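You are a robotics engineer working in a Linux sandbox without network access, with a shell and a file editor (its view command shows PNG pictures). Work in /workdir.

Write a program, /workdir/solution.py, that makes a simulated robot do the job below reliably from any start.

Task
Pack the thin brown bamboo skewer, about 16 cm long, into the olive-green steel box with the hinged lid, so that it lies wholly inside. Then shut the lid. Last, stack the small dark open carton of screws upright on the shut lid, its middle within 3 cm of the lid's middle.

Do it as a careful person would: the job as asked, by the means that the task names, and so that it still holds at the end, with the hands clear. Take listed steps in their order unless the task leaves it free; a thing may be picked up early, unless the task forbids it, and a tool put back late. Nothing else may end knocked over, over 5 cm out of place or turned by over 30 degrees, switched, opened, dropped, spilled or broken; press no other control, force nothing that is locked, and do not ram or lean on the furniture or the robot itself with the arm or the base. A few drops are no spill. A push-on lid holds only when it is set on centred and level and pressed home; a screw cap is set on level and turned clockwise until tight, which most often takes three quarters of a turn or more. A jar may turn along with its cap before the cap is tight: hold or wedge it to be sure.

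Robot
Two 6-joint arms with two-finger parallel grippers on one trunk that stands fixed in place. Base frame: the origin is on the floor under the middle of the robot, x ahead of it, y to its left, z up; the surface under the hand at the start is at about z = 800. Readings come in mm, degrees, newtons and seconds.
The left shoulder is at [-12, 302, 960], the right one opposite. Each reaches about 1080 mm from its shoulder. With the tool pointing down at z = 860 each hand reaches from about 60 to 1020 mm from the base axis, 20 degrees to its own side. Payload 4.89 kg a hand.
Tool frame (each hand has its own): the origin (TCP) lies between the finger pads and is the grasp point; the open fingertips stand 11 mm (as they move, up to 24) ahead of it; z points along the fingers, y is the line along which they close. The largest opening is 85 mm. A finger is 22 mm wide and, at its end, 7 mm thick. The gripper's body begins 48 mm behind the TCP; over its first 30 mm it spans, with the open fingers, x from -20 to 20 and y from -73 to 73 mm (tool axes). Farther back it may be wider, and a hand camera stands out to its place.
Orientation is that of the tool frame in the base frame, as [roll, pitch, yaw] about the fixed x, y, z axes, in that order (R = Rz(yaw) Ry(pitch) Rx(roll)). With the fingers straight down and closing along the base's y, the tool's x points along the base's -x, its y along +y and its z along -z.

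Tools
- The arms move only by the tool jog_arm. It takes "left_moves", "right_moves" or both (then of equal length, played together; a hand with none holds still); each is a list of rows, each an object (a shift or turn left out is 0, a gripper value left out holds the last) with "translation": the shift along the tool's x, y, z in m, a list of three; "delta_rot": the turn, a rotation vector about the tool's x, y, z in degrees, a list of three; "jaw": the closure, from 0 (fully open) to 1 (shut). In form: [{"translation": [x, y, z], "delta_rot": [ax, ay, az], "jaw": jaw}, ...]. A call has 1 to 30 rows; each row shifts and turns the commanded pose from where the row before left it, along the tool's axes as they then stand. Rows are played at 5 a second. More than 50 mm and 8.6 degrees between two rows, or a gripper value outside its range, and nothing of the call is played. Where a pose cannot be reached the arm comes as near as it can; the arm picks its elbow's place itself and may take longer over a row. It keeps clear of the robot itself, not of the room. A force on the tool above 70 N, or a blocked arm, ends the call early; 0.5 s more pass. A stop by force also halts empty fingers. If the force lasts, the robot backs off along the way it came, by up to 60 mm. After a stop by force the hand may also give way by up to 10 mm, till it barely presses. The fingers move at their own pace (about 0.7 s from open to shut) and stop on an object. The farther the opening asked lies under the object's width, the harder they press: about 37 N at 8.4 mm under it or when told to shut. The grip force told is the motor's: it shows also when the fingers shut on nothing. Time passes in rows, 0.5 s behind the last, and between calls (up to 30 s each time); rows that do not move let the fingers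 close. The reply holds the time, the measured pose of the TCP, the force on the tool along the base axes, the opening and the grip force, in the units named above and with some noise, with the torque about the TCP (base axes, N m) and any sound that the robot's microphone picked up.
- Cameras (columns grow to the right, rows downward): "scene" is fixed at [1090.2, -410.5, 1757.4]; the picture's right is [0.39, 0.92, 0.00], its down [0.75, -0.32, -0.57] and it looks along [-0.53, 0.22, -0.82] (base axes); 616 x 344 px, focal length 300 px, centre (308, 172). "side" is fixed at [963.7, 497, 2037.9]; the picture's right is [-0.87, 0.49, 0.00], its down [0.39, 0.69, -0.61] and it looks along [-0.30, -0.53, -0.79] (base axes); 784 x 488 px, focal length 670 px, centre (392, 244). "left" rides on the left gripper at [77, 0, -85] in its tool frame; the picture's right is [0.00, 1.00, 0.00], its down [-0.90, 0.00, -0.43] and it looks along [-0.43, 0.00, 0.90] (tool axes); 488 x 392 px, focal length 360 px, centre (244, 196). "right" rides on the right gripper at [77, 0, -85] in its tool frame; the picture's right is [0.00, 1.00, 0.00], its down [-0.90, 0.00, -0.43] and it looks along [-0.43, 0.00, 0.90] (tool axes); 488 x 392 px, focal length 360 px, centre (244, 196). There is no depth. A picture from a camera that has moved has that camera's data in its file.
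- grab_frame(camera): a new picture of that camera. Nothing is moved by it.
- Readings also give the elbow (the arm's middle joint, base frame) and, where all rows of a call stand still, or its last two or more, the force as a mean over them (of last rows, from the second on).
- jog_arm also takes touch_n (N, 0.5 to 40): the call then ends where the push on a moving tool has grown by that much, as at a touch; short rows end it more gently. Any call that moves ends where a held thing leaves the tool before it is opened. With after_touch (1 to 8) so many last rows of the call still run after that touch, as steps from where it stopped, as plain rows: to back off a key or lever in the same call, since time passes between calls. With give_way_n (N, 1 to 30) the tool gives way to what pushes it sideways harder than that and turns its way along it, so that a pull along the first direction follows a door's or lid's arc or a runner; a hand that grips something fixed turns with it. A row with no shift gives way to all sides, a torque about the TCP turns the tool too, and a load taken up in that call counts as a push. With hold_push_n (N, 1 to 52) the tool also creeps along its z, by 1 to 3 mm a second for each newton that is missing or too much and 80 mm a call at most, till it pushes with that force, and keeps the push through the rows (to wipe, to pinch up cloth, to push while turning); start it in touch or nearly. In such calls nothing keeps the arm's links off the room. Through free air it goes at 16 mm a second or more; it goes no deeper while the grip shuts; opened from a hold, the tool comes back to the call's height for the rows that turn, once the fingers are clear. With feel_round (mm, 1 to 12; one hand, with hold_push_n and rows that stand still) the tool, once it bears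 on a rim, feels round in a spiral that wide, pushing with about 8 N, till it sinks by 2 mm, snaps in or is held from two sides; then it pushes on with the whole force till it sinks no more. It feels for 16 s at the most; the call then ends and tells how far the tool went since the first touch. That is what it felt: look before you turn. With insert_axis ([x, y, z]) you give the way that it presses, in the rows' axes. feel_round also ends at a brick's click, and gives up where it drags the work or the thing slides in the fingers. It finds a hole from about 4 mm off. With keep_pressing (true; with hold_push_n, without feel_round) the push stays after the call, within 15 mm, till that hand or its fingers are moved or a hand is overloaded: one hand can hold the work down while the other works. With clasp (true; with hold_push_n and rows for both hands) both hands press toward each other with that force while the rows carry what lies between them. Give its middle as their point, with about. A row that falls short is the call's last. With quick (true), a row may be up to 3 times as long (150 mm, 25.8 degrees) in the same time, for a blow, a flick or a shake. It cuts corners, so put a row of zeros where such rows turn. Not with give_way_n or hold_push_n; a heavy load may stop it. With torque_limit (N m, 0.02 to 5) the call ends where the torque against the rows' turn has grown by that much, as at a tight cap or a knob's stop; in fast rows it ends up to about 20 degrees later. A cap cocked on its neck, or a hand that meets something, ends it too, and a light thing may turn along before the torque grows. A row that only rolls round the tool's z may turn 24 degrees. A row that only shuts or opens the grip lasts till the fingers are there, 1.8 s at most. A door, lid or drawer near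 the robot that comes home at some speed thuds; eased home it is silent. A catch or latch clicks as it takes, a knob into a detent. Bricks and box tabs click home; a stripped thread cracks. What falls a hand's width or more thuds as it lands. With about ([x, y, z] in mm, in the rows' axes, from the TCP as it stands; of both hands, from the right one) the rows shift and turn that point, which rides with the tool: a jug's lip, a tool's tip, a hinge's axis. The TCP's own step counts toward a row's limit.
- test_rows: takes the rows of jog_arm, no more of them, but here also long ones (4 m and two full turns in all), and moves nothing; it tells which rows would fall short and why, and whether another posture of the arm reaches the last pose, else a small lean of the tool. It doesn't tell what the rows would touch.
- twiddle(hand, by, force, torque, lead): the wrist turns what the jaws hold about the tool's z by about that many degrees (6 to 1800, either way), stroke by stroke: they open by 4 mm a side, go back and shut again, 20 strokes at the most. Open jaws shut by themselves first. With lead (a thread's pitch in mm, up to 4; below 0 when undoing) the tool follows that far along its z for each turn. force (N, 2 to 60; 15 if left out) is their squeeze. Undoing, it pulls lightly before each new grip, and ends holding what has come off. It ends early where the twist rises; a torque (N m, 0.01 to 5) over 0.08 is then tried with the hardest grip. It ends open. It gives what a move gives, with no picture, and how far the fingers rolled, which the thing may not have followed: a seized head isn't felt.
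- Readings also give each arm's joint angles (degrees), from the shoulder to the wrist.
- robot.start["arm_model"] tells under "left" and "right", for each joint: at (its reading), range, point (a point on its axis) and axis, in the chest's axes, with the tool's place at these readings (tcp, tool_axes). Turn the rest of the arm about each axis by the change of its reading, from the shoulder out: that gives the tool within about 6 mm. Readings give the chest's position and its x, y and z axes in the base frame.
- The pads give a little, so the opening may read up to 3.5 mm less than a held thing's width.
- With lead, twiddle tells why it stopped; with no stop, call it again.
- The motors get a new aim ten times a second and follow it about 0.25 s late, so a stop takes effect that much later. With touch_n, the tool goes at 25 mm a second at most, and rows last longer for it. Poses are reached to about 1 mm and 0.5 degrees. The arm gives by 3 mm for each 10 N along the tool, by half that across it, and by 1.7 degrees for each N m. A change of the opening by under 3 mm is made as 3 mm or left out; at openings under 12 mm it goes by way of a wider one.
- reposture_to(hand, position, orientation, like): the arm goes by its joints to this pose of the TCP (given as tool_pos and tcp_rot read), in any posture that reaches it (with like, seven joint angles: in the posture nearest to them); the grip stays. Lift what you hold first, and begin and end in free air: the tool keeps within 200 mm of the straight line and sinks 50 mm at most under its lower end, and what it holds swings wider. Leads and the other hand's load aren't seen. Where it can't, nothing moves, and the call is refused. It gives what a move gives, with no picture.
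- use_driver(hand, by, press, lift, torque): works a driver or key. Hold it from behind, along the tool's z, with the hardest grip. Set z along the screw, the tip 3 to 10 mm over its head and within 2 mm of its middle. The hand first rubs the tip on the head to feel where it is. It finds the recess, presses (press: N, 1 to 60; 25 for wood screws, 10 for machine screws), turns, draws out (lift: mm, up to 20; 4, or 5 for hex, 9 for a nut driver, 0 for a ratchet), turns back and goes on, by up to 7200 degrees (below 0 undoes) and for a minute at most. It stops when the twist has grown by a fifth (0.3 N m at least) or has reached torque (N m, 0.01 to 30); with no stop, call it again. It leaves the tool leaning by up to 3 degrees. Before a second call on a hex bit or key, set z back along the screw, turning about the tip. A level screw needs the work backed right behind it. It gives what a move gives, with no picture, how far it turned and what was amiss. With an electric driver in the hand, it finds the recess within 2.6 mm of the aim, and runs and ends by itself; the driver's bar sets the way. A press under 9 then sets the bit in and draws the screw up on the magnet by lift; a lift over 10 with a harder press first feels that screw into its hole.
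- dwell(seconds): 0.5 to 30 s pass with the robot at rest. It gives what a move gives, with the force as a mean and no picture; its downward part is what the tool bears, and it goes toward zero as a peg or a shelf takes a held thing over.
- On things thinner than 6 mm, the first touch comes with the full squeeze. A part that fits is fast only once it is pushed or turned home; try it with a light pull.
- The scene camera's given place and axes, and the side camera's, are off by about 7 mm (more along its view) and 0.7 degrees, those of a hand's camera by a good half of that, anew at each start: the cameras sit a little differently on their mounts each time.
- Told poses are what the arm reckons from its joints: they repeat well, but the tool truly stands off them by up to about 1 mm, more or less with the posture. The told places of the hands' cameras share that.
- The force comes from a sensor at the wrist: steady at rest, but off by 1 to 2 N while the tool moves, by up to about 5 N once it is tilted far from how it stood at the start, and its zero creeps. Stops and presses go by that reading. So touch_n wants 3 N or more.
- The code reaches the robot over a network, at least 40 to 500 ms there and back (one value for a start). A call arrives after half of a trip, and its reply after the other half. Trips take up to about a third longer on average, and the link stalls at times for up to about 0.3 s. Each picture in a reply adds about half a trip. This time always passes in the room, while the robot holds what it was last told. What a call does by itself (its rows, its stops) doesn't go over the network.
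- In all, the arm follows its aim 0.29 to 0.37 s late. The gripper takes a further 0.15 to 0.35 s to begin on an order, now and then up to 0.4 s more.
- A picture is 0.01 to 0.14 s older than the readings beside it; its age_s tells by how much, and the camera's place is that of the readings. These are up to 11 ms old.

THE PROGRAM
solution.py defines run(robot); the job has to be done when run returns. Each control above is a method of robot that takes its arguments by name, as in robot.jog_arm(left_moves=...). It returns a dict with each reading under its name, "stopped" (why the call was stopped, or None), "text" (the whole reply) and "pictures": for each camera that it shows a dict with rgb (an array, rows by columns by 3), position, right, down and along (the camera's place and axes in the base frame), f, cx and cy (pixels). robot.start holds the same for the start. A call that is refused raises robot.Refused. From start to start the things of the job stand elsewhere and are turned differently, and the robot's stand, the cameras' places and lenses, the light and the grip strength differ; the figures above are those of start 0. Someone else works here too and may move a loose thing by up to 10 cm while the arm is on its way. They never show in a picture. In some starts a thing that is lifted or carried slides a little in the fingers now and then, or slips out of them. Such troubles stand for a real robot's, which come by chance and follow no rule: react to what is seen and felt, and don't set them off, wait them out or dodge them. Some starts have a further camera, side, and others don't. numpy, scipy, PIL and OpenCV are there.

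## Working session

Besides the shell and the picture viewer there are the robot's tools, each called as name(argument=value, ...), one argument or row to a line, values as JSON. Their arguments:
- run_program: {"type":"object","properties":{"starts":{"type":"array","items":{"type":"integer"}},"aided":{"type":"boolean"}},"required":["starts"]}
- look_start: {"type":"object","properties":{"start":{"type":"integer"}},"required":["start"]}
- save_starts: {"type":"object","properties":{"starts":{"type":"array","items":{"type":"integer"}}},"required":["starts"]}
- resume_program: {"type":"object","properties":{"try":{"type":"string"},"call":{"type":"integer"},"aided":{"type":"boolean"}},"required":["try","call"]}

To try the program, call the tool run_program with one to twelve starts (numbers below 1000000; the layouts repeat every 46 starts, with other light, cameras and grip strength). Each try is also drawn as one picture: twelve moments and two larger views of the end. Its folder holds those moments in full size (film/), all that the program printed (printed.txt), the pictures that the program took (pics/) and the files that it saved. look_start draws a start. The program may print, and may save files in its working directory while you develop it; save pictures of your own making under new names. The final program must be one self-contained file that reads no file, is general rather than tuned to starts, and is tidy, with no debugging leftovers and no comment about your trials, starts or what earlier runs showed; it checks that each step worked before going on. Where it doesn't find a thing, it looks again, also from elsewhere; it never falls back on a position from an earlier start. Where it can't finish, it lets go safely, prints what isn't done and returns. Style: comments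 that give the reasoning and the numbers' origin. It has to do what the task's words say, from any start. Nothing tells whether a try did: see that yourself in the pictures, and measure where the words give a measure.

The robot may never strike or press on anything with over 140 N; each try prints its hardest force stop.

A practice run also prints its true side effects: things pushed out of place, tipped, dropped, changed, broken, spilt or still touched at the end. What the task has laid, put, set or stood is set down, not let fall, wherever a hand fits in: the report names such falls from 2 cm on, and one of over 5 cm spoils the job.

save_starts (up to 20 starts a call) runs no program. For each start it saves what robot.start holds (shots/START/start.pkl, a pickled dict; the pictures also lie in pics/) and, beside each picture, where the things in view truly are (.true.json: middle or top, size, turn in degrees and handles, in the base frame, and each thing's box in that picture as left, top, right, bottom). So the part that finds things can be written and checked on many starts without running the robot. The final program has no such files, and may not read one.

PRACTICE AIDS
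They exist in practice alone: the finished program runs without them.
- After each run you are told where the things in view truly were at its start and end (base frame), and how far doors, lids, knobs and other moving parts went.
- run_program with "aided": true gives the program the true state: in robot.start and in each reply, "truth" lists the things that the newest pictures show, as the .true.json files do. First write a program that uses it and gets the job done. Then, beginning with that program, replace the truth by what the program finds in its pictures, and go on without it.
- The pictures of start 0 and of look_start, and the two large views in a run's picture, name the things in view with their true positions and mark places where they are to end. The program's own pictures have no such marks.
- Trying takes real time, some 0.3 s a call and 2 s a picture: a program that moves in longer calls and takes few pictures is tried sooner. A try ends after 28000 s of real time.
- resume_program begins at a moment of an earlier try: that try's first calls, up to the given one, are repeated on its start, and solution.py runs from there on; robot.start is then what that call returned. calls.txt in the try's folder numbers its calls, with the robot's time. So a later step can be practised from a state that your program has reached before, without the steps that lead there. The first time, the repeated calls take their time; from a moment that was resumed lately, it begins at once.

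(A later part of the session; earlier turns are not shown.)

View /workdir/runs/073_start61752/film.png

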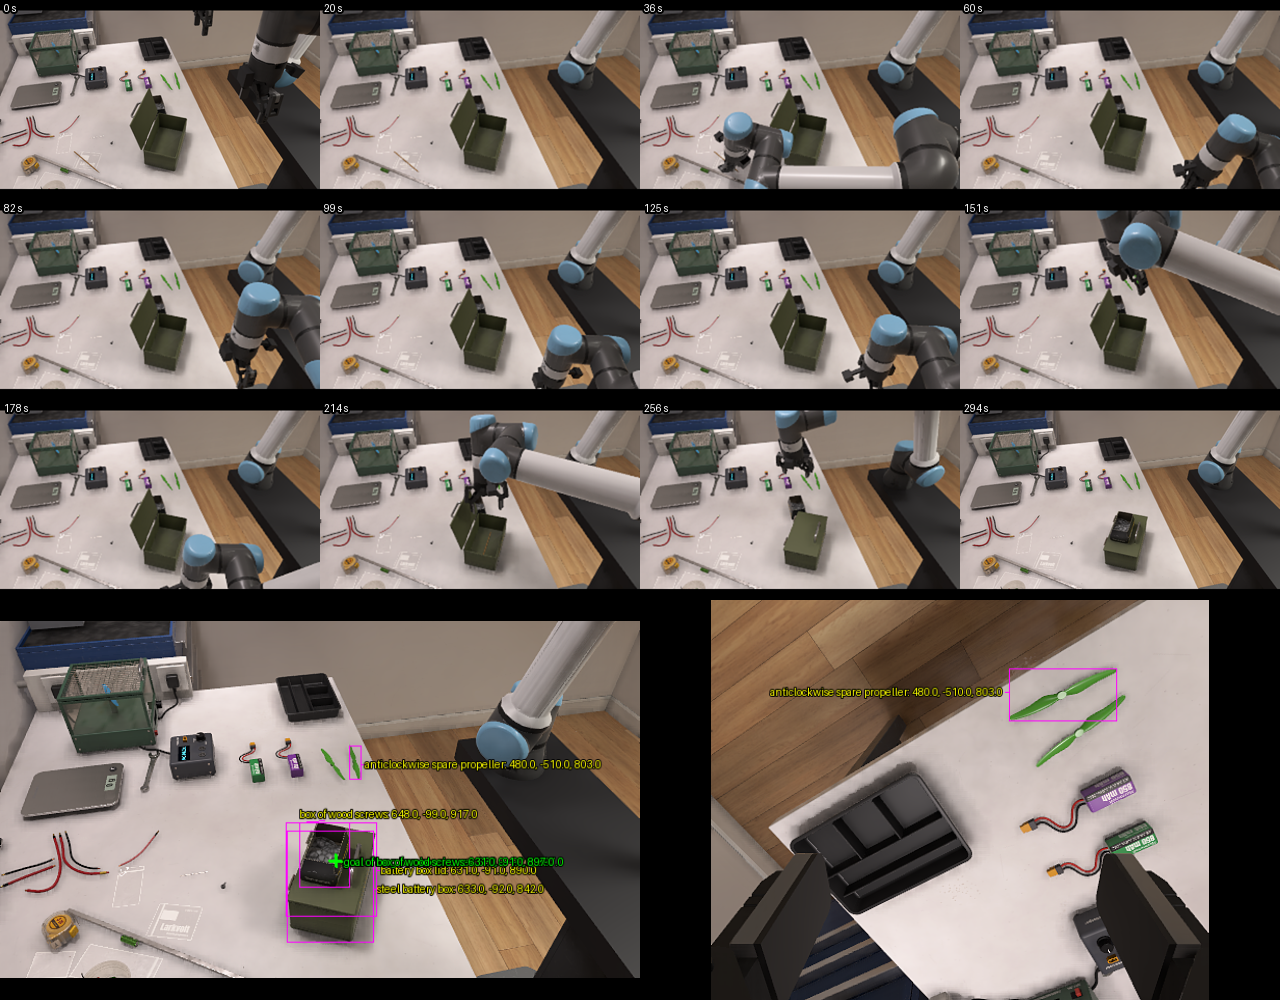

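View /workdir/runs/073_start61658/film.png

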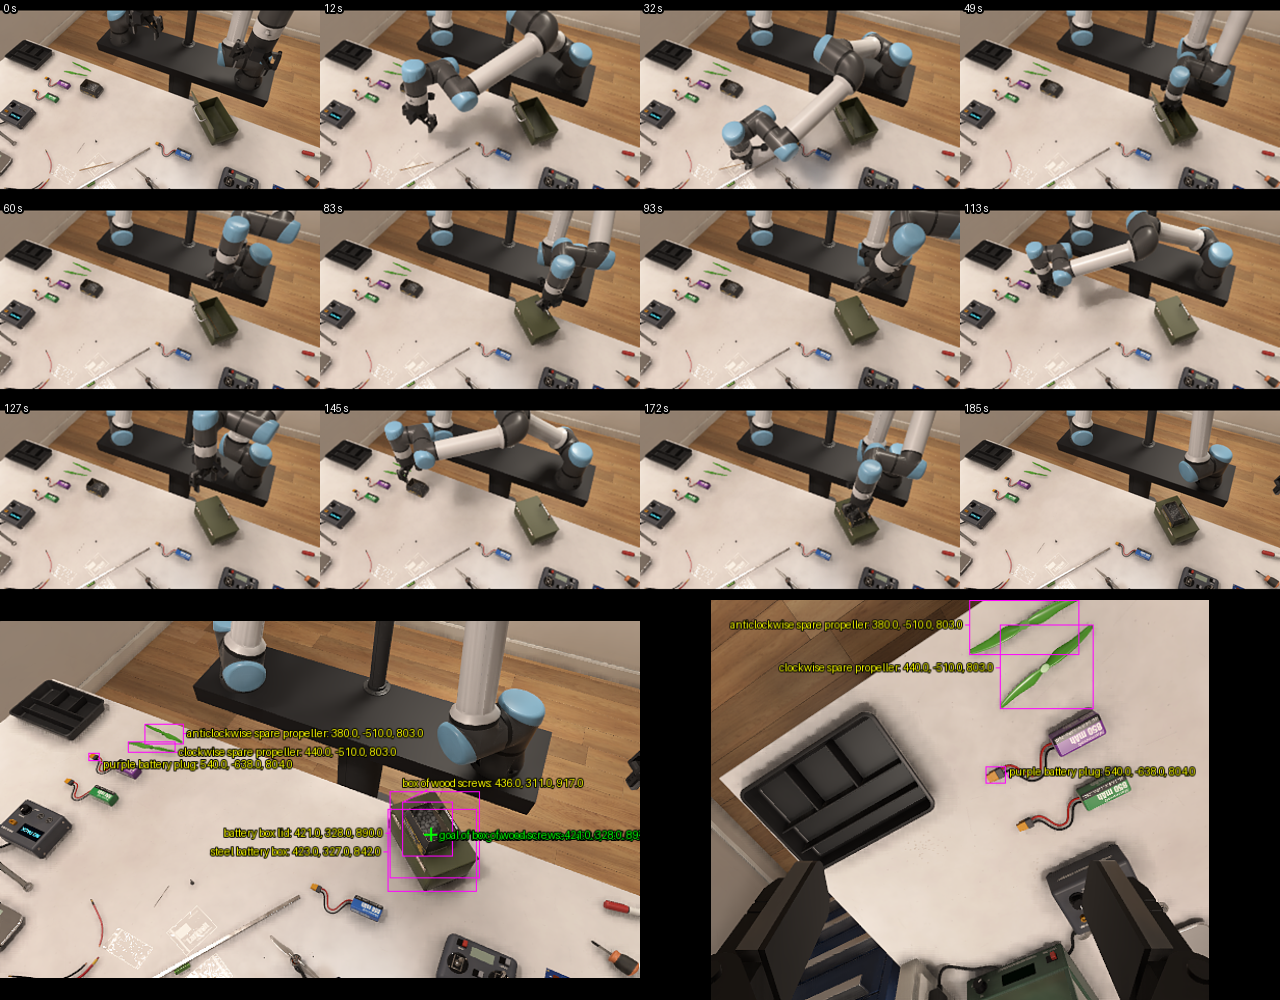

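```bash
cd /workdir; cmp solution.py dev/final_v5.py && cmp solution.py runs/073_start62128/solution.py && echo "solution.py is the version just tried"; grep -nE "trace\(|truth|open\(|pickle|sleep|start ?[0-9]|TODO" solution.py | head; python3 - <<'EOF'
import numpy as np
E={61658:((423,326,46),(423,327,-134),(421,328),(436,311)),61705:((536,328,67),(536,334,68),(538,333),(518,337)),61752:((634,-90,-117),(633,-92,-117),(631,-91),(648,-99)),
61799:((567,181,-91),(568,176,88),(570,176),(549,179)),61846:((491,233,104),(490,231,-75),(488,230),(506,237)),61893:((485,342,14),(486,341,14),(487,338),(482,357)),
61940:((561,40,14),(559,39,14),(560,37),(555,56)),61987:((514,41,-90),(512,39,88),(514,39),(496,38)),62034:((458,184,-56),(459,184,124),(461,185),(444,174)),
62081:((531,430,128),(528,432,128),(530,433),(514,421)),62128:((567,119,100),(567,122,-81),(565,122),(586,123))}
for s,(k,b,l,c) in E.items():
    a=np.radians(b[2]); R=np.array([[np.cos(a),np.sin(a)],[-np.sin(a),np.cos(a)]]); d=77*np.array([np.cos(np.radians(k[2])),np.sin(np.radians(k[2]))])
    ends=np.abs([R@(np.array(k[:2])+e*d-b[:2]) for e in (1,-1)]).max(0)
    print(s,'skewer ends to inner walls',(np.array([97,57])-ends).round(),'carton off lid middle %.1f'%np.hypot(*np.subtract(c,l)))
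EOF
```

```text
solution.py is the version just tried
61658 skewer ends to inner walls [19. 56.] carton off lid middle 22.7
61705 skewer ends to inner walls [14. 53.] carton off lid middle 20.4
61752 skewer ends to inner walls [18. 57.] carton off lid middle 18.8
61799 skewer ends to inner walls [15. 54.] carton off lid middle 21.2
61846 skewer ends to inner walls [18. 54.] carton off lid middle 19.3
61893 skewer ends to inner walls [19. 56.] carton off lid middle 19.6
61940 skewer ends to inner walls [18. 57.] carton off lid middle 19.6
61987 skewer ends to inner walls [18. 52.] carton off lid middle 18.0
62034 skewer ends to inner walls [19. 56.] carton off lid middle 20.2
62081 skewer ends to inner walls [17. 56.] carton off lid middle 20.0
62128 skewer ends to inner walls [17. 55.] carton off lid middle 21.0
```

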